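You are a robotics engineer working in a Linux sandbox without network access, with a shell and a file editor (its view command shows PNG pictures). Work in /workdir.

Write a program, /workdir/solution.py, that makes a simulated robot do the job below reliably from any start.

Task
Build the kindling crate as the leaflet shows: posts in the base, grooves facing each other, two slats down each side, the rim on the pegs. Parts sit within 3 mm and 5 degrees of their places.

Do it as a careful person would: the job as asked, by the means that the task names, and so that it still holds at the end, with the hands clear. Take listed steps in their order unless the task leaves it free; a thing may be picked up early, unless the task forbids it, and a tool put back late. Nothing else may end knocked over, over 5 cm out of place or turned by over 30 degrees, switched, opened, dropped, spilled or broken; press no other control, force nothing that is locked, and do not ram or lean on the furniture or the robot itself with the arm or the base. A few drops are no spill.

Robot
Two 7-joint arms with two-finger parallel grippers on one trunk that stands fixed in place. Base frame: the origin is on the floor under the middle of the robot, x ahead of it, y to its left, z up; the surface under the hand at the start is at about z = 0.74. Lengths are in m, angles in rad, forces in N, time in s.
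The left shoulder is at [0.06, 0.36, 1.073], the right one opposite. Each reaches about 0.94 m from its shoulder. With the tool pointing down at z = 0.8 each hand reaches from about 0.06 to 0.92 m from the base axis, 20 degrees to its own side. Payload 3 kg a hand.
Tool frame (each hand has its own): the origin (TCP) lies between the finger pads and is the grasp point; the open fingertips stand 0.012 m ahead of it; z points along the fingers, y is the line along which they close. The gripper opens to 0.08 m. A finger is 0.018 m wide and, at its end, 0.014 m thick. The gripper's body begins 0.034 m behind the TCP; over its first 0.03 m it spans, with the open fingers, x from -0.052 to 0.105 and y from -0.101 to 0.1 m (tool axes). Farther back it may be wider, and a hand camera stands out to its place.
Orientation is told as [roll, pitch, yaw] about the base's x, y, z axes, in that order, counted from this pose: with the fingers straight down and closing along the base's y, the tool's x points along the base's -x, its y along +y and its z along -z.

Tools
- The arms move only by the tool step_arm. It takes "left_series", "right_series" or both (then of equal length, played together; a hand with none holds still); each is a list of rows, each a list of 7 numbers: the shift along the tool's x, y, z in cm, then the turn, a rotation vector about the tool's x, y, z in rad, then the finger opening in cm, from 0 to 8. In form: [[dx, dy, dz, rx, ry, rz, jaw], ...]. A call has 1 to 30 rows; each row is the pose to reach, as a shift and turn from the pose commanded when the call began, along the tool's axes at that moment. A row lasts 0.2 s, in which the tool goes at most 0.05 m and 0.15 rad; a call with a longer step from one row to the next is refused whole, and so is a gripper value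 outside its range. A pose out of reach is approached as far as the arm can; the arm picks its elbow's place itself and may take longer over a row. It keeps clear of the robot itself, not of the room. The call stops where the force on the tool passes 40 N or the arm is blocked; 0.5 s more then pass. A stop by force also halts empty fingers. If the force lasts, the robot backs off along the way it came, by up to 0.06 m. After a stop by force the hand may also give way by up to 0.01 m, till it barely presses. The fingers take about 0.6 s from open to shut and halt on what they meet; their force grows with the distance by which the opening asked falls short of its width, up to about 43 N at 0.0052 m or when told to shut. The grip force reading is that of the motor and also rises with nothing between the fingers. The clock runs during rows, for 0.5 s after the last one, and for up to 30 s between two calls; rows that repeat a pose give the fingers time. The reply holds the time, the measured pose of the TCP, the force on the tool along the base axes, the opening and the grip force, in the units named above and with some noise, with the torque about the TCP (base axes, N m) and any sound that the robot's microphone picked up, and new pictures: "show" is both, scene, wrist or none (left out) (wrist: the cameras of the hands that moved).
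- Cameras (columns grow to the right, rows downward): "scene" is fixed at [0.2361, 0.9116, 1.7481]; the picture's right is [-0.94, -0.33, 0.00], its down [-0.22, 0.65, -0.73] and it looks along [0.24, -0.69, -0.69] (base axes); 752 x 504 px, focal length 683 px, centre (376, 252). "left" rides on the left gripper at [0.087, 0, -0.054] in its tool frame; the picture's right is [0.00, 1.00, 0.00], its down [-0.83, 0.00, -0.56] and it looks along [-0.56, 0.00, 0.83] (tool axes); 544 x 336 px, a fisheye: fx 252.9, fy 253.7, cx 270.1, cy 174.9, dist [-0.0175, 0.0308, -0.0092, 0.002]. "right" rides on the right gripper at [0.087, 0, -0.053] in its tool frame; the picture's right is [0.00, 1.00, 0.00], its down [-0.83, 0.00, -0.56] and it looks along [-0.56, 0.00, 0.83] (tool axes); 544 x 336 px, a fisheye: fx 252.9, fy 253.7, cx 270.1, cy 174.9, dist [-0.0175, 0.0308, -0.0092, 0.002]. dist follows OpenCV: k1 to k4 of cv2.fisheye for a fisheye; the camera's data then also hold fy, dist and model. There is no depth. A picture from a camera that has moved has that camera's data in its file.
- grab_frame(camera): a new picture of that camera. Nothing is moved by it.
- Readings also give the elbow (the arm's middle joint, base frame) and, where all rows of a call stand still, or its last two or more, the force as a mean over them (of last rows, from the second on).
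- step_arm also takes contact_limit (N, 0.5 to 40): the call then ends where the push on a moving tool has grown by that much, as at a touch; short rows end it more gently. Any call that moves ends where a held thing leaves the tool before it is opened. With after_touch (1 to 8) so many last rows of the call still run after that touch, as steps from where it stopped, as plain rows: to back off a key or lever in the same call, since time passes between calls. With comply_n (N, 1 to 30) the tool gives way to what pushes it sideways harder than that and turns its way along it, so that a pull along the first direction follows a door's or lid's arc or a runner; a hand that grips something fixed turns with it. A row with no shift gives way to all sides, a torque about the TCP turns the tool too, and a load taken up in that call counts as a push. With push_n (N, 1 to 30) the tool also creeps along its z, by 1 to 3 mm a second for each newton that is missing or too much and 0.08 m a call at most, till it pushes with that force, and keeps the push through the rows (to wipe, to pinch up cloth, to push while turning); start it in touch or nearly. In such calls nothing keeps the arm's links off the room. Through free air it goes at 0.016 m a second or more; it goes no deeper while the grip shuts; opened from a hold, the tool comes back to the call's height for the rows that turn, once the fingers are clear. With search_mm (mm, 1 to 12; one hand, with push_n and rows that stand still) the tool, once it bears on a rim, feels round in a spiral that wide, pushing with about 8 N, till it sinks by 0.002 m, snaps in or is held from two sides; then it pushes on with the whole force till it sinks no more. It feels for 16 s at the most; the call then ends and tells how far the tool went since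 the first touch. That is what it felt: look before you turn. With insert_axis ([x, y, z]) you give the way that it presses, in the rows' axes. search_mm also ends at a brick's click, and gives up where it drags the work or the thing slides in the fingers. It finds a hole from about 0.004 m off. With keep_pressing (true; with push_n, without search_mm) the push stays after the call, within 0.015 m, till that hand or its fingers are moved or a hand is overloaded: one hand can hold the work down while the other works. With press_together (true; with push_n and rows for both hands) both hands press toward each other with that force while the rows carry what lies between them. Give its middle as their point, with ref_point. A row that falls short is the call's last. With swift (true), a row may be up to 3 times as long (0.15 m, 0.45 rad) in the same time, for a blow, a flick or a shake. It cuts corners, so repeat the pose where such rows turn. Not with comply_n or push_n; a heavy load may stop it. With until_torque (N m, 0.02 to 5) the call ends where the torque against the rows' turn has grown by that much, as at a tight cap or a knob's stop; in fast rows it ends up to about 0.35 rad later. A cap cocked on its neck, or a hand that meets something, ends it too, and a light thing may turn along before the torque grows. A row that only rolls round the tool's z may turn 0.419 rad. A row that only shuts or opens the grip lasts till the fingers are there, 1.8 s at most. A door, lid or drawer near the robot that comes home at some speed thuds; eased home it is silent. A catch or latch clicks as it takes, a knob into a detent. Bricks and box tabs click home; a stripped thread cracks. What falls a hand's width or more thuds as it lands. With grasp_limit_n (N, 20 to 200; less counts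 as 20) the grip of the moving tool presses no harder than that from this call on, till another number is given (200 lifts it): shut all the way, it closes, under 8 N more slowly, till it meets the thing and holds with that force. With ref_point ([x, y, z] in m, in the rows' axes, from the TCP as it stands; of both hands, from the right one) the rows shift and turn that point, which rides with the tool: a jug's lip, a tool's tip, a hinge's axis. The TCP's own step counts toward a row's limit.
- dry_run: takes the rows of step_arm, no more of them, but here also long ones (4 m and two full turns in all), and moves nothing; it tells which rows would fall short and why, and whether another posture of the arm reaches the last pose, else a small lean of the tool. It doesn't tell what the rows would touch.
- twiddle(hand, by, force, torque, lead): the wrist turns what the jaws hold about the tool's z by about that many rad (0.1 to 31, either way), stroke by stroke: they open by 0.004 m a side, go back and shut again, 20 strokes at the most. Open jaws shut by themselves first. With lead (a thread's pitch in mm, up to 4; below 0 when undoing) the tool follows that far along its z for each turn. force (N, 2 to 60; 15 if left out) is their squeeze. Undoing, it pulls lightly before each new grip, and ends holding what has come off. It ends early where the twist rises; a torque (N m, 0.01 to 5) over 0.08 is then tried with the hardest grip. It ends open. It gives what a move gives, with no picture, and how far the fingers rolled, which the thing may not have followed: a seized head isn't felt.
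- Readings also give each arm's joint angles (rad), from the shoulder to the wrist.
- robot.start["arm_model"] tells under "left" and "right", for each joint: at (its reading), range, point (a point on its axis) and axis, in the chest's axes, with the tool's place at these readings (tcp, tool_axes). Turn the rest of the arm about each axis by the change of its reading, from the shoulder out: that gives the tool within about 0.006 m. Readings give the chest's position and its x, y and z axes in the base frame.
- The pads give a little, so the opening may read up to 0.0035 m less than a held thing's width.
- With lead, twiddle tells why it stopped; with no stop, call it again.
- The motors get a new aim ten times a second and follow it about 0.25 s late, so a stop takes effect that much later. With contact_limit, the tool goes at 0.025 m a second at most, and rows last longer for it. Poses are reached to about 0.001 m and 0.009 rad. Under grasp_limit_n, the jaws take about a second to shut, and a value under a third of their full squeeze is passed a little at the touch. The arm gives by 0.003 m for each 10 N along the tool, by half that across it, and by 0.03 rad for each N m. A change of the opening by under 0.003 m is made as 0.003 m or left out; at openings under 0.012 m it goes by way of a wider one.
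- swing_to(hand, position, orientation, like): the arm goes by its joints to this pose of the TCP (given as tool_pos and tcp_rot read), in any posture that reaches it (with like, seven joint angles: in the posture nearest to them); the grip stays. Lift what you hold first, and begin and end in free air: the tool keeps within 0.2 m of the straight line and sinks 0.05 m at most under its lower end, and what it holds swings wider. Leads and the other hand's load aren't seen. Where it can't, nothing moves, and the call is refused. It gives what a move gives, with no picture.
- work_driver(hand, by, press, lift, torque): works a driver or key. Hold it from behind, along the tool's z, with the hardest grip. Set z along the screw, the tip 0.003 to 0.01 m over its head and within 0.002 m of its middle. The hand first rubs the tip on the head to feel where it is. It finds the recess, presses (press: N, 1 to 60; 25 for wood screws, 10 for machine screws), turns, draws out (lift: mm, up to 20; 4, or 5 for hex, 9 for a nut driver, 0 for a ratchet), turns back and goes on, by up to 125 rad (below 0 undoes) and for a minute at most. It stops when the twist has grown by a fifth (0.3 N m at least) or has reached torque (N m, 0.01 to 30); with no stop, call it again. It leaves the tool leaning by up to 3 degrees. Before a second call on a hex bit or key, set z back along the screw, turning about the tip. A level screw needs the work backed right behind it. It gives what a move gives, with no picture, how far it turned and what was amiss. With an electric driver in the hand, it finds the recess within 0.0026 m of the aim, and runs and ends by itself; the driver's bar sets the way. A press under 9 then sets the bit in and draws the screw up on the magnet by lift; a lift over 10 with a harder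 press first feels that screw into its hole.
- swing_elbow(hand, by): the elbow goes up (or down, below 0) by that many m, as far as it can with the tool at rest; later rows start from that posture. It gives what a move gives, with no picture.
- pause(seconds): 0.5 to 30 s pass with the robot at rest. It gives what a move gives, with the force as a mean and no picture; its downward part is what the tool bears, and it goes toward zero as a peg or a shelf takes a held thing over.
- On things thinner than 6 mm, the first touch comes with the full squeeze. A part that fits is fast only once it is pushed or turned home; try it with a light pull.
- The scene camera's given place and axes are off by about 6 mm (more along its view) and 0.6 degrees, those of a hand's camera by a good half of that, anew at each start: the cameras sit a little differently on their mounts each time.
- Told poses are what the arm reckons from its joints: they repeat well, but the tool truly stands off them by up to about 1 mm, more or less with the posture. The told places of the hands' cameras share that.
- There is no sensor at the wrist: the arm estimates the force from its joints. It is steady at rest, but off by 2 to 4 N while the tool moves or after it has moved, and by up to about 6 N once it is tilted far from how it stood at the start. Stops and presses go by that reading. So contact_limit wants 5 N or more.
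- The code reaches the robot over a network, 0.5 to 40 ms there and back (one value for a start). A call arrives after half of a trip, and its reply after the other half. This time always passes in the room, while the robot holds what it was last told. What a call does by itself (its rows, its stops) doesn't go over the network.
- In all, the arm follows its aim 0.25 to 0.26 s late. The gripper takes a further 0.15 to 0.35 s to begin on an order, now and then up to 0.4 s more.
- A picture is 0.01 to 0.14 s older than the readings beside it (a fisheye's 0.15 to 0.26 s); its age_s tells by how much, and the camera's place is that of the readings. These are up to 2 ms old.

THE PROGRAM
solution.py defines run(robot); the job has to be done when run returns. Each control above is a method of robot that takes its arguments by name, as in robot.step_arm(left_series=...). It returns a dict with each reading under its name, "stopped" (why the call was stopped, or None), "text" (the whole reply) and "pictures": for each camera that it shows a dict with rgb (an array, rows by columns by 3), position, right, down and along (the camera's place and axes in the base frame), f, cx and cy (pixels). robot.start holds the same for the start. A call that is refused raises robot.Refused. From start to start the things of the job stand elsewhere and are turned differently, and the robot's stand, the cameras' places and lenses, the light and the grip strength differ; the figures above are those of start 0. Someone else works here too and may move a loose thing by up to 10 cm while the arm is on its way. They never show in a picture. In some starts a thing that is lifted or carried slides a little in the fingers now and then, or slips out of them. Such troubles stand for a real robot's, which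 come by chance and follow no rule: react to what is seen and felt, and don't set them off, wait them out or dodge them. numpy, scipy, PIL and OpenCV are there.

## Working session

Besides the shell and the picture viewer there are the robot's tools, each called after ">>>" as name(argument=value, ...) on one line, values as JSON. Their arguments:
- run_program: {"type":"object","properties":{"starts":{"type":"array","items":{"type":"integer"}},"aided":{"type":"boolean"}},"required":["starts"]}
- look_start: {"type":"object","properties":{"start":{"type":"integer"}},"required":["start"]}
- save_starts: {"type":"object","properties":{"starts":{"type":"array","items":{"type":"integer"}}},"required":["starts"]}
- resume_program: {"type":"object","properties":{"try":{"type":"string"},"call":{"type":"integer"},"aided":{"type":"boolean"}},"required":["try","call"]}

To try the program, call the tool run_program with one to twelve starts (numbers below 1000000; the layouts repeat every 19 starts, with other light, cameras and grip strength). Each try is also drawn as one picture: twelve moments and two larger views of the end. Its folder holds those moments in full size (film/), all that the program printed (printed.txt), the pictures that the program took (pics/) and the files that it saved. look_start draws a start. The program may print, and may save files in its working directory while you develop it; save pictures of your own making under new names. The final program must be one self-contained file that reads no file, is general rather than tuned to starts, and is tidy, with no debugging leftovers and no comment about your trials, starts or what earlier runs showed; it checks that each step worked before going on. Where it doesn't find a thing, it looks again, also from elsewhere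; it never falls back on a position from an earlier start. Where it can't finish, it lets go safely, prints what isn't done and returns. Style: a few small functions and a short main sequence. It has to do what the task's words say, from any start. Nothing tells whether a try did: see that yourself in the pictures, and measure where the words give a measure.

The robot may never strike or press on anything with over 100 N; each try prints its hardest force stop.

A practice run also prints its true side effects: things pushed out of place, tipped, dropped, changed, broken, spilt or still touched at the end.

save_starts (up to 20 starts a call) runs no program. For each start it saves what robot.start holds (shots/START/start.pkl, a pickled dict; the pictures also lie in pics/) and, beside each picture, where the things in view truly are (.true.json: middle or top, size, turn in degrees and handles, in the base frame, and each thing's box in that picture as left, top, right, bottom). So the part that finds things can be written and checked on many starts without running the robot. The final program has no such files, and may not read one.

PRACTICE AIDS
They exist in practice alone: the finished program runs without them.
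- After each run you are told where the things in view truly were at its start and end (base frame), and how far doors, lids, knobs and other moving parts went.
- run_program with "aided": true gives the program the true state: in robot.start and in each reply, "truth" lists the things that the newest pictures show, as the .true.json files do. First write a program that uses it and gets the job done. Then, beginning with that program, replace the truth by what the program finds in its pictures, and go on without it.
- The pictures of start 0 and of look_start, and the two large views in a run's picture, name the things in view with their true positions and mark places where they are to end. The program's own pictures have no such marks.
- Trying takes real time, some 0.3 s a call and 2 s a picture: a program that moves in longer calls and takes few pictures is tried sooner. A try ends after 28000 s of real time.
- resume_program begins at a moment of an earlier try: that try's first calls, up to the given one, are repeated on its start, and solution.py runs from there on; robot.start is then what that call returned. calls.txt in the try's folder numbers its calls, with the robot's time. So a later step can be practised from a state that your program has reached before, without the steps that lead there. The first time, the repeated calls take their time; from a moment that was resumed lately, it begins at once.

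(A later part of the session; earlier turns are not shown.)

View /workdir/view/a.png

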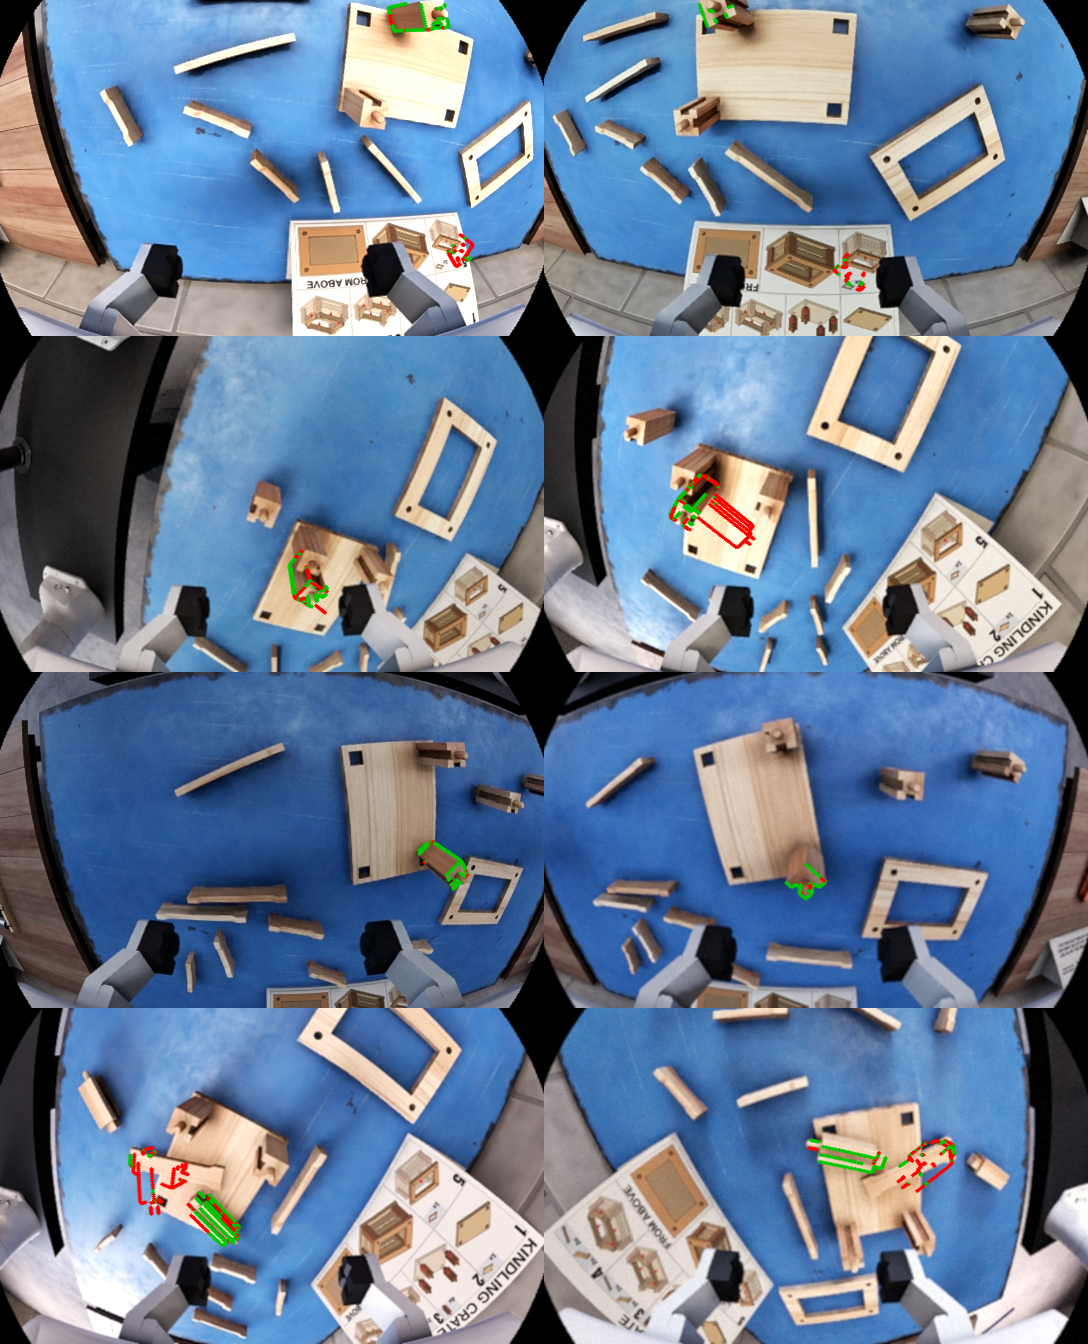

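```bash
cd /workdir && wc -l src/*.py && cat build.sh && cat src/10_geometry.py src/20_vision.py
```

```text
  296 src/10_geometry.py
  223 src/20_vision.py
  125 src/30_find.py
   91 src/35_stray.py
  118 src/40_hand.py
  181 src/50_plan.py
  149 src/60_job.py
  189 src/70_work.py
  134 src/80_main.py
 1506 total
#!/bin/bash
cd /workdir; cat src/*.py > clean.py
if [ "$1" = final ]; then cp clean.py solution.py; else cat clean.py dev/hook.py $1 > solution.py; fi
python -c "import ast;ast.parse(open('/workdir/solution.py').read())" && wc -l clean.py
"""Builds the kindling crate: four posts, two courses of slats, then the rim.

The hand cameras find the wooden parts on the blue bench and measure them by fitting edge models.
Each part is measured before it is gripped, in the fingers, and again once it is in its place.
Poses are 4x4 matrices in metres; the drawings of the parts and of the hand are in millimetres.
"""
from copy import copy
from dataclasses import dataclass
from functools import cache
from itertools import cycle, pairwise, product

import cv2
import numpy as np
from numpy.linalg import inv, norm
from scipy.linalg import block_diag, eigh
from scipy.ndimage import gaussian_filter, gaussian_filter1d
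from scipy.spatial.transform import Rotation

MM = 0.001
BENCH_Z = 0.74
RANDOM = np.random.default_rng(0)


class Setback(Exception):
    """A step did not work; look over the bench again and try once more."""


class Snag(Setback):
    """The held part may have moved in the fingers; measure it and try once more."""


# ---------------------------------------------------------------- poses

def pose(shift=(0, 0, 0), turn=(0, 0, 0)):
    matrix = np.eye(4)
    matrix[:3, :3] = Rotation.from_rotvec(turn).as_matrix()
    matrix[:3, 3] = shift
    return matrix


def spin(angle):
    return pose(turn=(0, 0, angle))


def pitch(degrees):
    return pose(turn=(0, np.radians(degrees), 0))


def roll(degrees):
    return pose(turn=(np.radians(degrees), 0, 0))


def raised(start, height):
    return pose((0, 0, height)) @ start


def at_height(start, z):
    return raised(start, z - start[2, 3])


def carry(by, points):
    return points @ by[:3, :3].T + by[:3, 3]


def carry_each(poses, points):
    return points @ poses[:, :3, :3].transpose(0, 2, 1) + poses[:, None, :3, 3]


def offset(start, end):
    """The shift and the turn, in the outer axes, that lead from one pose to another."""
    turn = Rotation.from_matrix(end[:3, :3] @ start[:3, :3].T).as_rotvec()
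    return np.r_[end[:3, 3] - start[:3, 3], turn]


def nudged(start, step):
    """The pose that lies an offset away from start."""
    end = pose(turn=step[3:]) @ start
    end[:3, 3] = start[:3, 3] + step[:3]
    return end


def jittered(poses, spread):
    """The poses, each moved at random by about this spread."""
    steps = RANDOM.normal(0, spread, (len(poses), 6))
    moved = poses.copy()
    moved[:, :3, :3] = Rotation.from_rotvec(steps[:, 3:]).as_matrix() @ poses[:, :3, :3]
    moved[:, :3, 3] += steps[:, :3]
    return moved


def near(first, second, distance, angle):
    step = offset(first, second)
    return norm(step[:3]) < distance and norm(step[3:]) < angle


def unit(vectors):
    return vectors / (norm(vectors, axis=-1, keepdims=True) + 1e-12)


def dots(first, second):
    return (first * second).sum(-1)


QUARTERS = [spin(k * np.pi / 2) for k in range(4)]


# ---------------------------------------------------------------- the parts

def rectangle(half_x, half_y):
    return np.array([[half_x, -half_y], [half_x, half_y], [-half_x, half_y], [-half_x, -half_y]], float)


def circle(radius):
    angles = np.arange(16) * np.pi / 8
    return 1.02 * radius * np.c_[np.cos(angles), np.sin(angles)]


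def prism(outline, low, high, caps=(-1, 1)):
    """Convex edges (end, end, normal, normal) of an outline: anticlockwise a solid, else a hole."""
    ahead = np.roll(outline, -1, 0)
    sides = unit(np.c_[(ahead - outline)[:, ::-1] * (1, -1), np.zeros(len(outline))])
    edges = []
    for a, b, side, next_side in zip(outline, ahead, sides, np.roll(sides, -1, 0)):
        for cap in caps:
            z = high if cap > 0 else low
            edges.append([(*a, z), (*b, z), (0, 0, cap), side])
        if np.cross(side, next_side)[2] > 0:
            edges.append([(*b, low), (*b, high), side, next_side])
    return edges


def corners(box):
    return np.array(list(product(*zip(box[:3], box[3:]))))


class Shape:
    """A kind of part: points along its edges, and boxes that fill it, about its middle."""

    def __init__(self, name, edges, boxes, spacing):
        edges = np.array(edges, float)
        runs = edges[:, 1] - edges[:, 0]
        lengths = norm(runs, axis=1)
        counts = np.clip((lengths / spacing).astype(int), 1, 4 + lengths // (2 * spacing)).astype(int)
        which = np.repeat(np.arange(len(edges)), counts)
        shares = np.concatenate([(np.arange(count) + 0.8) / (count + 0.6) for count in counts])
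        self.name = name
        self.points = (edges[which, 0] + shares[:, None] * runs[which]) * MM
        self.tangents = unit(runs[which])
        self.normals = edges[which, 2:]
        self.boxes = np.array(boxes) * MM
        self.corners = np.concatenate([corners(box) for box in self.boxes])
        self.half = self.corners.max(0)
        self.sample = RANDOM.permutation(np.flatnonzero(dots(self.normals[:, 0], self.normals[:, 1]) < 0.5))[:70]

    def holds(self, points, margin):
        """Which of the points lie inside the shape, grown by the margin."""
        points = points[:, None]
        return ((points > self.boxes[:, :3] - margin) & (points < self.boxes[:, 3:] + margin)).all(2).any(1)


def make_post():
    section = np.array([[-18, -18], [18, -18], [18, -6.7], [11, -6.7], [11, 6.7], [18, 6.7],
                        [18, 18], [6.7, 18], [6.7, 11], [-6.7, 11], [-6.7, 18], [-18, 18]])
    edges = prism(section, -47, 41.8) + prism(rectangle(10.5, 10.5), -63, -47, (-1,)) + prism(circle(6), 44, 59, ())
    boxes = [[-18, -18, -47, 18, -6.7, 41.8], [-18, -18, -47, -6.7, 18, 41.8], [-11, -11, -47, 11, 11, 41.8],
             [6.7, 6.7, -47, 18, 18, 41.8], [-10.5, -10.5, -63, 10.5, 10.5, -45], [-4.6, -4.6, 40, 4.6, 4.6, 63]]
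    return Shape("post", edges, boxes, 2.2)


def make_slat(name, half):
    foot, waist = half - 18, half - 26
    lower = np.array([[-half, -22], [-foot, -22], [-waist, -16], [waist, -16], [foot, -22], [half, -22]], float)
    edges = np.array(prism(np.r_[lower, -lower], -6, 6))[:, :, [0, 2, 1]]
    boxes = [[-half, -6, -16, half, 6, 16], [-half, -6, -22, -foot, 6, 22], [foot, -6, -22, half, 6, 22]]
    return Shape(name, edges, boxes, 2.8)


def make_board(name, half, hole, window, boxes):
    edges = prism(rectangle(122, 87), -half, half) + window
    for middle in rectangle(100, 65):
        edges += prism(hole[::-1] + middle, -half, half, (1,))
    return Shape(name, edges, boxes, 3.5)


POST = make_post()
LONG = make_slat("long slat", 88)
SHORT = make_slat("short slat", 53)
BASE = make_board("base", 9, rectangle(11.5, 11.5), [],
                  [[-122, -53.5, -9, 122, 53.5, 9], [-88.5, -87, -9, 88.5, 87, 9],
                   [-122, -87, -9, -111.5, 87, 9], [111.5, -87, -9, 122, 87, 9],
                   [-122, -87, -9, 122, -76.5, 9], [-122, 76.5, -9, 122, 87, 9]])
RIM = make_board("rim", 8, circle(6.7), prism(rectangle(86, 51)[::-1], -8, 8),
                 [[-122, -87, -8, -86, 87, 8], [86, -87, -8, 122, 87, 8],
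                  [-122, -87, -8, 122, -51, 8], [-122, 51, -8, 122, 87, 8]])
KIT = {BASE: 1, RIM: 1, POST: 4, LONG: 4, SHORT: 4}

# How far a part may be from where it is expected: shifts, then turns.
ON_BENCH = np.array([30, 30, 0.3, 1.5, 1.5, 500]) * MM
IN_CRATE = np.array([0.5, 0.5, 0.1, 2, 2, 20]) * MM
LET_GO = np.array([1, 1, 0.5, 5, 5, 15]) * MM
EDGE_ON = np.array([1.5, 0.7, 0.05, 0.5, 0.5, 8]) * MM
IN_FINGERS = {POST: np.array([1.5, 0.7, 3, 3, 15, 5]) * MM, RIM: np.array([1.5, 1, 3, 15, 15, 8]) * MM,
              LONG: EDGE_ON, SHORT: EDGE_ON}
SLID = np.array([15, 0.2, 15, 2, 300, 3]) * MM
ASKEW = np.array([2, 2, 2, 40, 40, 40]) * MM


class Part:
    """One piece of the kit. In a hand, its pose is in that tool's frame; in the crate, it follows the base."""

    def __init__(self, shape, where, play=ON_BENCH, base=None, slot=None):
        self.shape, self.play, self.base, self.slot, self.held = shape, play, base, slot, False
        self.pose = where

    @property
    def pose(self):
        return self.base.pose @ self.local if self.base else self.local

    @pose.setter
    def pose(self, where):
        self.local = inv(self.base.pose) @ where if self.base else where


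@dataclass(eq=False)
class Slot:
    """A part's place in the base's frame, and how far it slides down from first entering."""
    shape: Shape
    place: np.ndarray
    depth: float


def slat_course(z):
    depth = 0.1198 - z
    return [slot for side in (1, -1) for slot in (Slot(LONG, pose((0, 0.065 * side, z)), depth),
                                                  Slot(SHORT, pose((0.1 * side, 0, z)) @ QUARTERS[1], depth))]


SOCKETS = [Slot(POST, pose((-x, -y, 0.056)) @ QUARTERS[k - 1], 0.016) for k, (x, y) in enumerate(rectangle(0.1, 0.065))]
COURSES = [SOCKETS, slat_course(0.031), slat_course(0.075), [Slot(RIM, pose((0, 0, 0.1058)), 0.0212)]]


def hang(slot):
    """How far over its seat a part is let go: between two posts the hand just fails to reach the base."""
    return 3 * MM if slot.shape is SHORT and slot in COURSES[1] else 0


def resting(shape, turned):
    """The same place and turn, with the part's lowest corner on the bench."""
    return raised(turned, BENCH_Z - carry(turned, shape.corners)[:, 2].min())


def settled(shape, where):
    """The nearest pose at which the part lies flat on the bench."""
    up = where[:3, abs(where[2, :3]).argmax()]
    return resting(shape, nudged(where, np.r_[0, 0, 0, np.cross(up * np.sign(up[2]), (0, 0, 1))]))


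# ---------------------------------------------------------------- the hand's drawing

DOWN = pitch(180)
MOUNT = pose((0.0866, 0, -0.0533), (-0.4673, -0.4673, 1.5206))


def finger_boxes(opening):
    inner = opening / MM / 2
    finger = np.array([[-9, inner, -7, 9, inner + 14, 12], [-10, inner + 6, -14, 10, inner + 19, -7],
                       [-11, inner + 9, -34, 11, inner + 26, -14]])
    return np.r_[finger, finger[:, [0, 4, 2, 3, 1, 5]] * (1, -1, 1, 1, -1, 1)] * MM


def gripper(opening):
    """The gripper as a thing that hides its load from the other hand."""
    boxes = [*finger_boxes(opening) / MM, [-23, -104, -115, 23, 104, -31]]
    part = Part(Shape("gripper", prism(rectangle(23, 104), -115, -31), boxes, 50), pose())
    part.held = True
    return part


def box_skin(box, spacing):
    """Points all over the faces of a box."""
    axes = [np.linspace(low, high, int(np.ceil((high - low) / spacing)) + 1) for low, high in zip(box[:3], box[3:])]
    points = np.array(list(product(*axes)))
    return points[((points == box[:3]) | (points == box[3:])).any(1)]


@cache
def hand_skin(opening):
    """Points all over the fingers, the gripper's body, the wrist and the camera on its stalk."""
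    body = np.array([[-20, -101, -58, 20, 101, -34], [-52, -16, -82, -28, 16, -46]]) * MM
    wrist = np.array([[-26, -101, -112, 26, 101, -82], [-80, -80, -160, 80, 80, -120]]) * MM
    camera = carry(pose((0.094, 0, -0.067)) @ pitch(45), box_skin(np.array([-12, -13, -12, 12, 13, 12]) * MM, 0.01))
    stalk = carry(pose((0.054, 0, -0.084)) @ pitch(-21), box_skin(np.array([-28, -9, -5, 28, 9, 5]) * MM, 0.01))
    return np.concatenate([camera, stalk] + [box_skin(box, 0.0135) for box in (*finger_boxes(opening), *body)]
                          + [box_skin(box, 0.041) for box in wrist])


# ---------------------------------------------------------------- pictures

BLUE, WOOD = -0.08, 0.02
GAMMA = 1.9
OUTLINES, CORNERS, CREASES = -1, 0.5, 0.85  # how flat an inner edge may be to count, as a cosine


def warmth(picture):
    """For each pixel, how much more red than blue it is."""
    red, _, blue = cv2.split(picture["rgb"].astype(np.float32))
    return cv2.GaussianBlur((red - blue) / (red + blue + 20), (0, 0), 0.6)


def colour_cast(picture):
    """The warmth of the gripper's white housing, which shows along the bottom of the picture."""
    return np.median(warmth(picture)[-8:, np.r_[60:140, -140:-60]])


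class Shot:
    """One picture of a hand camera, with the pose of the tool that took it."""

    def __init__(self, hand, picture, opening):
        self.hand, self.opening = hand, opening
        self.warmth = warmth(picture) - hand.cast
        light = (picture["rgb"].astype(np.float32) / 255) ** GAMMA
        self.layers = np.dstack([light, np.tanh(10 * (self.warmth - WOOD))])
        self.focal = np.float32([picture["f"], picture["fy"]])
        self.centre = np.float32([picture["cx"], picture["cy"]])
        self.lens = np.float32([*picture["dist"][::-1], 1])
        told = pose(picture["position"])
        told[:3, :3] = Rotation.from_matrix(np.c_[picture["right"], picture["down"], picture["along"]]).as_matrix()
        self.tool = told @ inv(MOUNT)
        self.remount()

    def remount(self):
        """Takes over the hand's newest calibration, and marks where the fingers hide the view."""
        self.camera = self.tool @ self.hand.mount
        self.fingers = self.cover([carry(self.tool, corners(box)) for box in finger_boxes(self.opening)], 10)
        self.fingers[-28:] = True

    def cover(self, solids, margin):
        """The pixels that these convex solids, each given by points, cover or come within the margin of."""
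        mask = np.zeros(self.warmth.shape, np.uint8)
        for points in solids:
            pixels = self.project(carry(inv(self.camera), points))
            cv2.fillConvexPoly(mask, cv2.convexHull(np.rint(pixels).astype(np.int32)), 1)
        return cv2.dilate(mask, np.ones((2 * margin + 1,) * 2, np.uint8)) > 0

    def project(self, points):
        """Pixels of points that are given in the camera's frame."""
        radius = np.hypot(points[..., 0], points[..., 1]) + 1e-12
        angle = np.arctan2(radius, points[..., 2])
        scale = angle * np.polyval(self.lens, angle * angle) / radius
        return points[..., :2] * scale[..., None] * self.focal + self.centre

    def locate(self, points):
        """Pixels of such points, the nearest array indices, and whether the picture shows them."""
        pixels = self.project(points)
        size = np.array(self.warmth.shape[::-1])
        column, row = np.clip(np.rint(pixels), 0, size - 1).astype(int).T
        distance = norm(points, axis=1)
        shown = ((pixels > 3) & (pixels < size - 4)).all(1) & (points[:, 2] > 0.53 * distance)
        return pixels, (row, column), shown & ~(self.fingers[row, column] & (distance > 0.095))

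    def pose_of(self, part):
        return self.tool @ part.pose if part.held else part.pose


def hidden(eye, points, shape, where):
    """Which points a part hides from the eye."""
    back = inv(where)
    eye = carry(back, eye)
    rays = carry(back, points) - eye + 1e-12
    low = (shape.boxes[:, None, :3] + 0.5 * MM - eye) / rays
    high = (shape.boxes[:, None, 3:] - 0.5 * MM - eye) / rays
    enter, leave = np.minimum(low, high).max(2), np.maximum(low, high).min(2)
    return ((enter < leave) & (enter < 1) & (leave > 0)).any(0)


def seen_edges(part, shot, camera, others, detail):
    """The part's edge points in view: camera-frame points, pixels, outward normals, outline flags."""
    shape, where = part.shape, shot.pose_of(part)
    to_camera = inv(camera) @ where
    toward = dots(shape.normals, unit(inv(to_camera)[:3, 3] - shape.points)[:, None])
    sharp = dots(shape.normals[:, 0], shape.normals[:, 1]) < detail
    outline = (toward > 0).sum(1) == 1
    points = carry(to_camera, shape.points)
    pixels, _, keep = shot.locate(points)
    grazing = ((toward > 0) & (toward < 0.9 * norm(points, axis=1)[:, None])).any(1)
    keep &= np.where(sharp, (toward > 0).any(1) & ~grazing, outline)
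    for other in {part, *others}:
        if keep.any():
            keep[keep] = ~hidden(camera[:3, 3], carry(where, shape.points[keep]), other.shape, shot.pose_of(other))
    points, pixels = points[keep], pixels[keep]
    along, outward = (shot.project(points + 1e-4 * way[keep] @ to_camera[:3, :3].T) - pixels
                      for way in (shape.tangents, shape.normals.sum(1)))
    normals = unit(along)[:, ::-1] * (1, -1)
    return points, pixels, normals * np.where(dots(normals, outward) < 0, -1, 1)[:, None], outline[keep]


def edge_gaps(shot, pixels, normals, outline, reach):
    """How far along its normal the picture's edge lies from each point, and how clear it is (0 to 1)."""
    if not len(pixels):
        return np.zeros((2, 0))
    steps = np.arange(-reach - 2, reach + 2.1, 0.5)
    line = pixels[:, None] + steps[:, None] * normals[:, None]
    aside = normals[:, None, ::-1] * (1, -1)
    profile = sum(cv2.remap(shot.layers, (line + k * aside).astype(np.float32), None, cv2.INTER_CUBIC,
                            borderMode=cv2.BORDER_REPLICATE) for k in (-1, 0, 1)) / 3
    slope = gaussian_filter1d(profile, 1.3, axis=1, order=1)
    light = gaussian_filter1d(profile[..., :3].mean(2), 1.3, axis=1)
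    strength = norm(slope[..., :3], axis=2)
    contrast = strength / (light + 0.04)
    merit = np.sqrt(contrast) + np.where(outline[:, None], -1.5 * slope[..., 3], -abs(slope[..., 3]))
    peak = (strength > np.roll(strength, 1, 1)) & (strength >= np.roll(strength, -1, 1)) & (abs(steps) <= reach)
    merit = np.where(peak, merit * np.exp(-0.5 * (steps / reach) ** 2), 0)
    rows, best = np.arange(len(pixels)), merit[:, 4:-4].argmax(1) + 4
    before, top, after = (strength[rows, best + k] for k in (-1, 0, 1))
    gaps = steps[best] + np.clip(0.25 * (after - before) / (2 * top - before - after + 1e-6), -0.5, 0.5)
    clarity = np.clip((contrast[rows, best] - 0.02) / 0.04, 0, 1) * (merit[rows, best] > 0)
    return gaps + 0.1 * outline, clarity


def match(part, shot, camera, others, reach):
    """Edge gaps, their clarity, and how they change as the part moves, the camera moves or outlines swell."""
    points, pixels, normals, outline = seen_edges(part, shot, camera, others, CORNERS if reach < 4.5 else OUTLINES)
    gaps, clarity = edge_gaps(shot, pixels, normals, outline, reach)
    pull = dots(shot.project(points[:, None] + 1e-6 * np.eye(3)) - pixels[:, None], normals[:, None]) / 1e-6
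    to_outer = inv(shot.tool) @ camera if part.held else camera
    outer_pull, arms = pull @ to_outer[:3, :3].T, carry(to_outer, points) - part.pose[:3, 3]
    swell = outline * (0.2 + 0.12 * MM * norm(pull, axis=1))
    return gaps, clarity, np.c_[outer_pull, np.cross(arms, outer_pull)], -np.c_[pull, np.cross(points, pull)], swell


# ---------------------------------------------------------------- fitting

FINE, COARSE = (4, 2.5, 1.5), (14, 9, 6, 4, 2.5, 1.5)
EDGE_NOISE = 0.5
SMALL_MOVE = np.array([0.15, 0.15, 0.15, 0.3, 0.3, 0.3]) * MM
LARGE_MOVE = np.array([0.4, 0.4, 0.4, 0.8, 0.8, 0.8]) * MM
OTHER_HAND = np.array([0.8, 0.8, 0.8, 1.5, 1.5, 1.5]) * MM
MOUNT_PLAY = np.array([5, 5, 5, 8, 8, 8]) * MM


def robust_step(slopes, gaps, clarity, astray, play, scale):
    """The least-squares step that closes the gaps, heeds the priors and ignores stray edges."""
    step = np.zeros(len(play))
    for width in scale * np.array([3, 2, 1.4, 1, 1, 1]):
        weights = clarity / (1 + ((gaps - slopes @ step) / width) ** 2) ** 2 / EDGE_NOISE ** 2
        step = np.linalg.solve(slopes.T @ (slopes * weights[:, None]) + np.diag(play ** -2.0),
                               slopes.T @ (weights * gaps) - astray / play ** 2)
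    return step


def fit(parts, shots, others=(), reaches=FINE, drift=SMALL_MOVE, mount_play=None):
    """Moves the parts onto the edges in the shots and returns the correction of the camera's mount.

    Each shot may be off by the drift, but the last one is taken as exact unless the mount is sought.
    A base that comes first is also moved by the parts that stand in it.
    """
    expected = [Part(part.shape, settled(part.shape, part.pose)) if part.play is ON_BENCH else copy(part)
                for part in parts]
    exact = SMALL_MOVE / 100
    ending = [exact, exact] if mount_play is None else [drift, mount_play]
    play = np.array([part.play for part in parts] + [drift] * (len(shots) - 1) + ending)
    shifts = np.zeros((len(shots) + 1, 6))
    for reach in reaches:
        rows, swells = [], []
        for (i, part), (j, shot) in product(enumerate(parts), enumerate(shots)):
            camera = shot.camera @ pose(*np.split(shifts[j] + shifts[-1], 2))
            gaps, clarity, by_part, by_camera, swell = match(part, shot, camera, [*parts, *others], reach)
            slopes = np.zeros((len(gaps), *play.shape))
            slopes[:, i], slopes[:, len(parts) + j], slopes[:, -1] = by_part, by_camera, by_camera
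            if part.base is parts[0]:
                lever = part.pose[:3, 3] - part.base.pose[:3, 3]
                slopes[:, 0] = np.c_[by_part[:, :3], by_part[:, 3:] + np.cross(lever, by_part[:, :3])]
            rows.append((slopes.reshape(len(gaps), play.size), gaps, clarity))
            swells.append(swell[:, None])
        slopes, gaps, clarity = map(np.concatenate, zip(*rows))
        astray = np.concatenate([offset(start.pose, part.pose) for start, part in zip(expected, parts)]
                                + [*shifts, np.zeros(len(swells))])
        step = robust_step(np.c_[slopes, block_diag(*swells)], gaps, clarity, astray,
                           np.r_[play.ravel(), np.ones(len(swells))], 0.35 * reach)[:play.size].reshape(-1, 6)
        for part, change in zip(parts, step):
            part.pose = nudged(part.pose, change)
        shifts += step[len(parts):]
    return pose(*np.split(shifts[-1], 2))


def edge_hits(part, shots, others):
    """For each edge point in view, how well the picture bears it out (0 to 1), and the way it tests."""
    hits, ways = [], []
    for shot in shots:
        gaps, clarity, slopes, by_camera, _ = match(part, shot, shot.camera, others, 3)
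        gaps = gaps - by_camera @ robust_step(by_camera, gaps, clarity, 0, LARGE_MOVE, 0.8)
        slack = 0.7 + 0.15 * MM * norm(slopes[:, :3], axis=1)
        hits.append(clarity / (1 + (gaps / slack) ** 4))
        ways.append(unit(slopes[:, :3]))
    return np.concatenate(hits), np.concatenate(ways)


def agreement(parts, shots, others):
    """The share of the parts' edges that the shots bear out."""
    hits = np.concatenate([edge_hits(part, shots, others)[0] for part in parts])
    return hits.sum() / (len(hits) + 5)


def support(part, shots, others=()):
    """The share of the part's edges that the shots bear out, in the direction where it is least."""
    hits, ways = edge_hits(part, shots, others)
    if len(hits) < 12:
        return 0.0
    floor = (0.5 + 0.005 * len(hits)) * np.eye(3)
    return eigh(ways.T @ (ways * hits[:, None]) + hits.mean() * floor, ways.T @ ways + floor)[0][0]


def face_grooves(post, shots, others):
    """Gives a post the quarter turn that agrees best with the shots; one that lies may be end for end, too."""
    ends = [pose()] + [pose((0, 0, -5.2 * MM)) @ pitch(180)] * int(post.pose[2, 2] < 0.9)
    trials = [Part(POST, post.pose @ end @ quarter) for end, quarter in product(ends, QUARTERS)]
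    post.pose = max(trials, key=lambda trial: (edge_hits(trial, shots, others)[0] - 0.55).sum()).pose
```

```bash
cd /workdir && cat src/30_find.py src/35_stray.py
```

```text
# ---------------------------------------------------------------- finding the parts

CELL = 3 * MM
MAP_CORNER, MAP_SIZE = np.array([0.12, -0.75]), (340, 500)
MAP = MAP_CORNER + CELL * np.moveaxis(np.indices(MAP_SIZE), 0, -1)
LAYERS = np.array([0, 8, 20, 33, 70, 100]) * MM
DOUBTFUL, LIKELY, SURE = 0.4, 0.52, 0.7

# The layers that each shape fills as it is laid out on the bench.
FILLS = {BASE: [0, 1], RIM: [0, 1], POST: [2, 3, 4, 5], LONG: [1, 2, 3], SHORT: [1, 2, 3]}


def grown(mask, distance):
    size = 2 * round(distance / CELL) + 1
    return cv2.dilate(mask, cv2.getStructuringElement(cv2.MORPH_ELLIPSE, (size, size)))


def heights(parts, corner=MAP_CORNER, size=MAP_SIZE):
    """A map of how high the parts stand over the bench."""
    tops = np.zeros(size, np.float32)
    solids = [carry(part.pose, corners(box)) for part in parts if not part.held for box in part.shape.boxes]
    for points in sorted(solids, key=lambda points: points[:, 2].max()):
        cells = np.rint((points[:, :2] - corner)[:, ::-1] / CELL * 16).astype(np.int32)
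        cv2.fillConvexPoly(tops, cv2.convexHull(cells), points[:, 2].max() - BENCH_Z, shift=4)
    return tops


def carve(shots):
    """For each layer, a map of where the shots see no blue behind; and a map of the bare bench."""
    wood, blue = np.zeros((2, len(LAYERS), *MAP_SIZE), np.float32)
    for shot, (i, height) in product(shots, enumerate(LAYERS)):
        points = np.insert(MAP.reshape(-1, 2), 2, BENCH_Z + height, axis=1)
        points = carry(inv(shot.camera), points).astype(np.float32)
        _, cells, shown = shot.locate(points)
        weight = shown / dots(points, points)
        wood[i] += (weight * (shot.warmth[cells] > WOOD)).reshape(MAP_SIZE)
        blue[i] += (weight * (shot.warmth[cells] < BLUE)).reshape(MAP_SIZE)
    return wood / (wood + 3 * blue + 0.1), blue[0] > 0.3 * wood[0]


def fixtures_round(bare, parts):
    """A height map of what is not bench: low beside it, and rising behind it as the leaflet does."""
    patch = bare.astype(np.uint8) | (grown(heights(parts), 9 * MM) > 0)
    patch = cv2.morphologyEx(patch, cv2.MORPH_OPEN, np.ones((3, 3), np.uint8))
    outlines, _ = cv2.findContours(patch, cv2.RETR_EXTERNAL, cv2.CHAIN_APPROX_SIMPLE)
    beyond = cv2.drawContours(np.ones_like(patch), sorted(outlines, key=cv2.contourArea)[-1:], -1, 0, -1)
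    behind = CELL * np.cumsum(beyond * (MAP[..., 0] > 0.78), axis=0)
    return (beyond * np.clip(2.1 * behind, 0.004, np.where(MAP[..., 0] > 1.06, 0.4, 0.27))).astype(np.float32)


def likely_poses(shape, solid):
    """Poses and scores, best first, at which the part's footprint is filled and a ring around it is empty."""
    column = solid[FILLS[shape]].min(0)
    radius = int(norm(shape.half) / CELL) + 6
    best, best_yaw = np.zeros((2, *MAP_SIZE), np.float32)
    for yaw in np.radians(np.arange(0, 180, 3)):
        trial = Part(shape, resting(shape, spin(yaw)))
        inside = np.sign(heights([trial], -radius * CELL, (2 * radius + 1,) * 2))
        ring = grown(inside, 12 * MM) - grown(inside, 3 * MM)
        score = cv2.filter2D(column, -1, inside / inside.sum() - ring / ring.sum())
        best, best_yaw = np.maximum(score, best), np.where(score > best, yaw, best_yaw)
    for _ in range(10):
        cell = np.unravel_index(best.argmax(), MAP_SIZE)
        if best[cell] < 0.3:
            return
        yield resting(shape, pose((*MAP[cell], 0), (0, 0, best_yaw[cell]))), best[cell]
        cv2.circle(best, (int(cell[1]), int(cell[0])), 8, 0, -1)


def overlap(part, others):
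    """The share of a part's footprint that others stand on too."""
    own = heights([part]) > 0
    return (heights(others)[own] > 0).mean() if own.any() else 1.0


def view_worth(shot, part):
    """How large and how whole a shot shows the part."""
    points = carry(inv(shot.camera) @ part.pose, part.shape.corners)
    return np.mean(shot.locate(points)[2] / dots(points, points))


def best_shots(part, shots):
    return sorted(shots, key=lambda shot: view_worth(shot, part))[-5:]


def refit(part, shots, others, guesses=(), drift=LARGE_MOVE):
    """Fits the part from where it is expected, then from other guesses; returns the best support."""
    others = [other for other in others if other is not part]
    best = 0
    for start, reaches in [(part.pose, COARSE[2:]), *product([part.pose, *guesses], [COARSE])]:
        trial = copy(part)
        trial.pose = start
        fit([trial], shots, others, reaches, drift)
        if part.shape is POST and len(shots) > 1:
            face_grooves(trial, shots, others)
            fit([trial], shots, others, FINE, drift)
        share = support(trial, shots, others)
        if share > best + 0.05:
            best, part.pose = share, trial.pose
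        if best > SURE:
            break
    return best


def lacking(shape, known):
    return KIT[shape] - sum(part.shape is shape for part in known)


def find(shape, solid, shots, known):
    """Adds to the known parts those of this shape that stand on the bench, up to the kit's count."""
    missing = lacking(shape, known)
    if not missing:
        return
    trials = {}
    for start, score in likely_poses(shape, solid * (grown(heights(known), 3 * MM) == 0)):
        part = Part(shape, start)
        sure = [trial for trial in trials if trials[trial] > SURE]
        if len(sure) < missing and overlap(part, sure) < 0.3:
            trials[part] = 0.7 * refit(part, best_shots(part, shots), known) + 0.3 * score
    for part in sorted(trials, key=trials.get, reverse=True):
        if missing and trials[part] > LIKELY and overlap(part, known) < 0.3:
            known.append(part)
            missing -= 1


# ---------------------------------------------------------------- finding parts that fell

# The ways in which a part comes to rest.
RESTS = {POST: [pose(), pitch(90)], LONG: [pose(), roll(90)], SHORT: [pose(), roll(90)], RIM: [pose()]}


def clues(shot, known, bench):
    """What the known parts do not account for: a map that favours stray wood, and one of stray edges.

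    An edge is a complex number whose angle is twice that of its normal.
    """
    spots = carry(inv(shot.camera), np.insert(MAP[bench], 2, BENCH_Z, axis=1))
    on_bench = np.zeros(shot.warmth.shape, np.uint8)
    on_bench[shot.locate(spots)[1]] = 1
    on_bench = cv2.dilate(on_bench, np.ones((5, 5)))
    solids = [carry(shot.pose_of(part), box_skin(box, 0.04)) for part in known for box in part.shape.boxes]
    stray = cv2.dilate(on_bench * (shot.warmth > WOOD) * ~shot.cover(solids, 2), np.ones((3, 3)))
    to_wood = cv2.distanceTransform((shot.warmth < BLUE).astype(np.uint8), cv2.DIST_L2, 3)
    down, right = np.gradient(np.log(gaussian_filter(shot.layers[..., :3].mean(2), 0.7) + 0.04))
    edges = on_bench * (right + 1j * down) ** 2 / (right ** 2 + down ** 2 + 0.05 ** 2)
    seen = np.concatenate([seen_edges(part, shot, shot.camera, known, detail)[0]
                           for part, detail in product(known, (OUTLINES, CORNERS))])
    edges[shot.cover(carry(shot.camera, seen)[:, None], 2)] = 0
    return 0.3 * stray - 0.15 * np.clip(to_wood - 1.5, 0, 12), edges


def likeness(shape, poses, shot, area, edges):
    """How well a part at each of the poses accounts for a shot's clues: weighted sums, and their weights."""
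    to_camera = (inv(shot.camera) @ poses).astype(np.float32)
    own, tangents, sides = (some[shape.sample].astype(np.float32) for some in (shape.points, shape.tangents, shape.normals))
    points, ahead = (carry_each(to_camera, some).reshape(-1, 3) for some in (own, own + MM * tangents))
    toward = np.inner(inv(to_camera)[:, :3, 3], sides) > dots(sides, own[:, None])
    pixels, cells, shown = shot.locate(points)
    along = (shot.project(ahead) - pixels) @ (1, 1j) + 1e-6
    scores = area[cells] - (toward[..., 0] | toward[..., 1]).ravel() * (edges[cells] * along.conj() / along).real
    weights = shown.reshape(len(poses), -1) / norm(to_camera[:, :3, 3:], axis=1) ** 2
    return np.array([dots(weights, scores.reshape(weights.shape)), weights.sum(1)])


def breed(shape, poses, shots, maps):
    """The best few of the poses, no two on one spot, each improved by ever smaller random changes."""
    broods = poses[:, None]
    for blur, count, spread in ((3, 400, 5), (3, 200, 4), (2, 100, 3), (2, 60, 2), (1.2, 40, 1), (1.2, 8, 0)):
        batches, sums = np.array_split(broods.reshape(-1, 4, 4), 30), 0
        for shot, (area, edges) in zip(shots, maps):
            ridges = blur * (gaussian_filter(edges, blur) - gaussian_filter(edges, 3 * blur))
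            sums += np.hstack([likeness(shape, batch, shot, area, ridges) for batch in batches])
        scores = (sums[0] / (sums[1] + 300)).reshape(len(broods), -1)
        poses = broods[np.arange(len(broods)), scores.argmax(1)][np.argsort(-scores.max(1))]
        poses = poses[np.sort(np.unique(poses[:, :3, 3] // 0.015, axis=0, return_index=True)[1])[:count]]
        spread = spread * MM * np.repeat([1, 1.5 / norm(shape.half)], 3)
        broods = np.stack([jittered(poses, spread * share) for share in np.linspace(0, 1.5, 30)], 1)
        broods[:, 1:4] = broods[:, 1:4] @ (QUARTERS[1:] if shape is POST else pose())
    return poses


def scattered(shape, spots, terrain):
    """Random poses at which the part rests on the bench or on other things, over these spots."""
    poses = np.repeat(RESTS[shape], 20000, axis=0)
    poses[:, :2, 3] = RANDOM.choice(spots, len(poses))
    poses = jittered(poses, [MM, MM, 0, 0, 0, 9])
    poses[::3] = jittered(poses[::3], [0, 0, 0, 0.3, 0.3, 0])
    poses[:, 2, 3] -= terrain.headroom(carry_each(poses, shape.points[::5]), 0).min(1)
    return poses


def intrudes(part, others):
    """Whether the part would have to reach into the bench or into another part."""
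    points = carry(part.pose, part.shape.points)
    inside = [other.shape.holds(carry(inv(other.pose), points), -2 * MM) for other in others if not other.held]
    return np.any([*inside, points[:, 2] < BENCH_Z - 2 * MM], axis=0).mean() > 0.02


def find_stray(shape, solid, shots, known, fixtures):
    """Finds a part however it lies; adds it to the known ones and tells if it did."""
    bench = grown(fixtures, 12 * MM) == 0
    wood = bench & (np.maximum(solid[:2].min(0), solid[2:4].min(0)) > 0.8)
    poses = scattered(shape, MAP[grown(np.uint8(wood), shape.half[1]) > 0], Terrain(fixtures, known))
    trials = {}
    for start in breed(shape, poses, shots, [clues(shot, known, bench) for shot in shots]):
        part = Part(shape, start, ASKEW)
        trials[part] = refit(part, best_shots(part, shots), known) * (not intrudes(part, known))
    part = max(trials, key=trials.get)
    find_stray.log = [(round(v, 2), k.pose) for k, v in trials.items()], 0
    if near(part.pose, settled(shape, part.pose), 1.5 * MM, 0.04):
        part.play = ON_BENCH
    if trials[part] > LIKELY:
        known.append(part)
    return part in known
```

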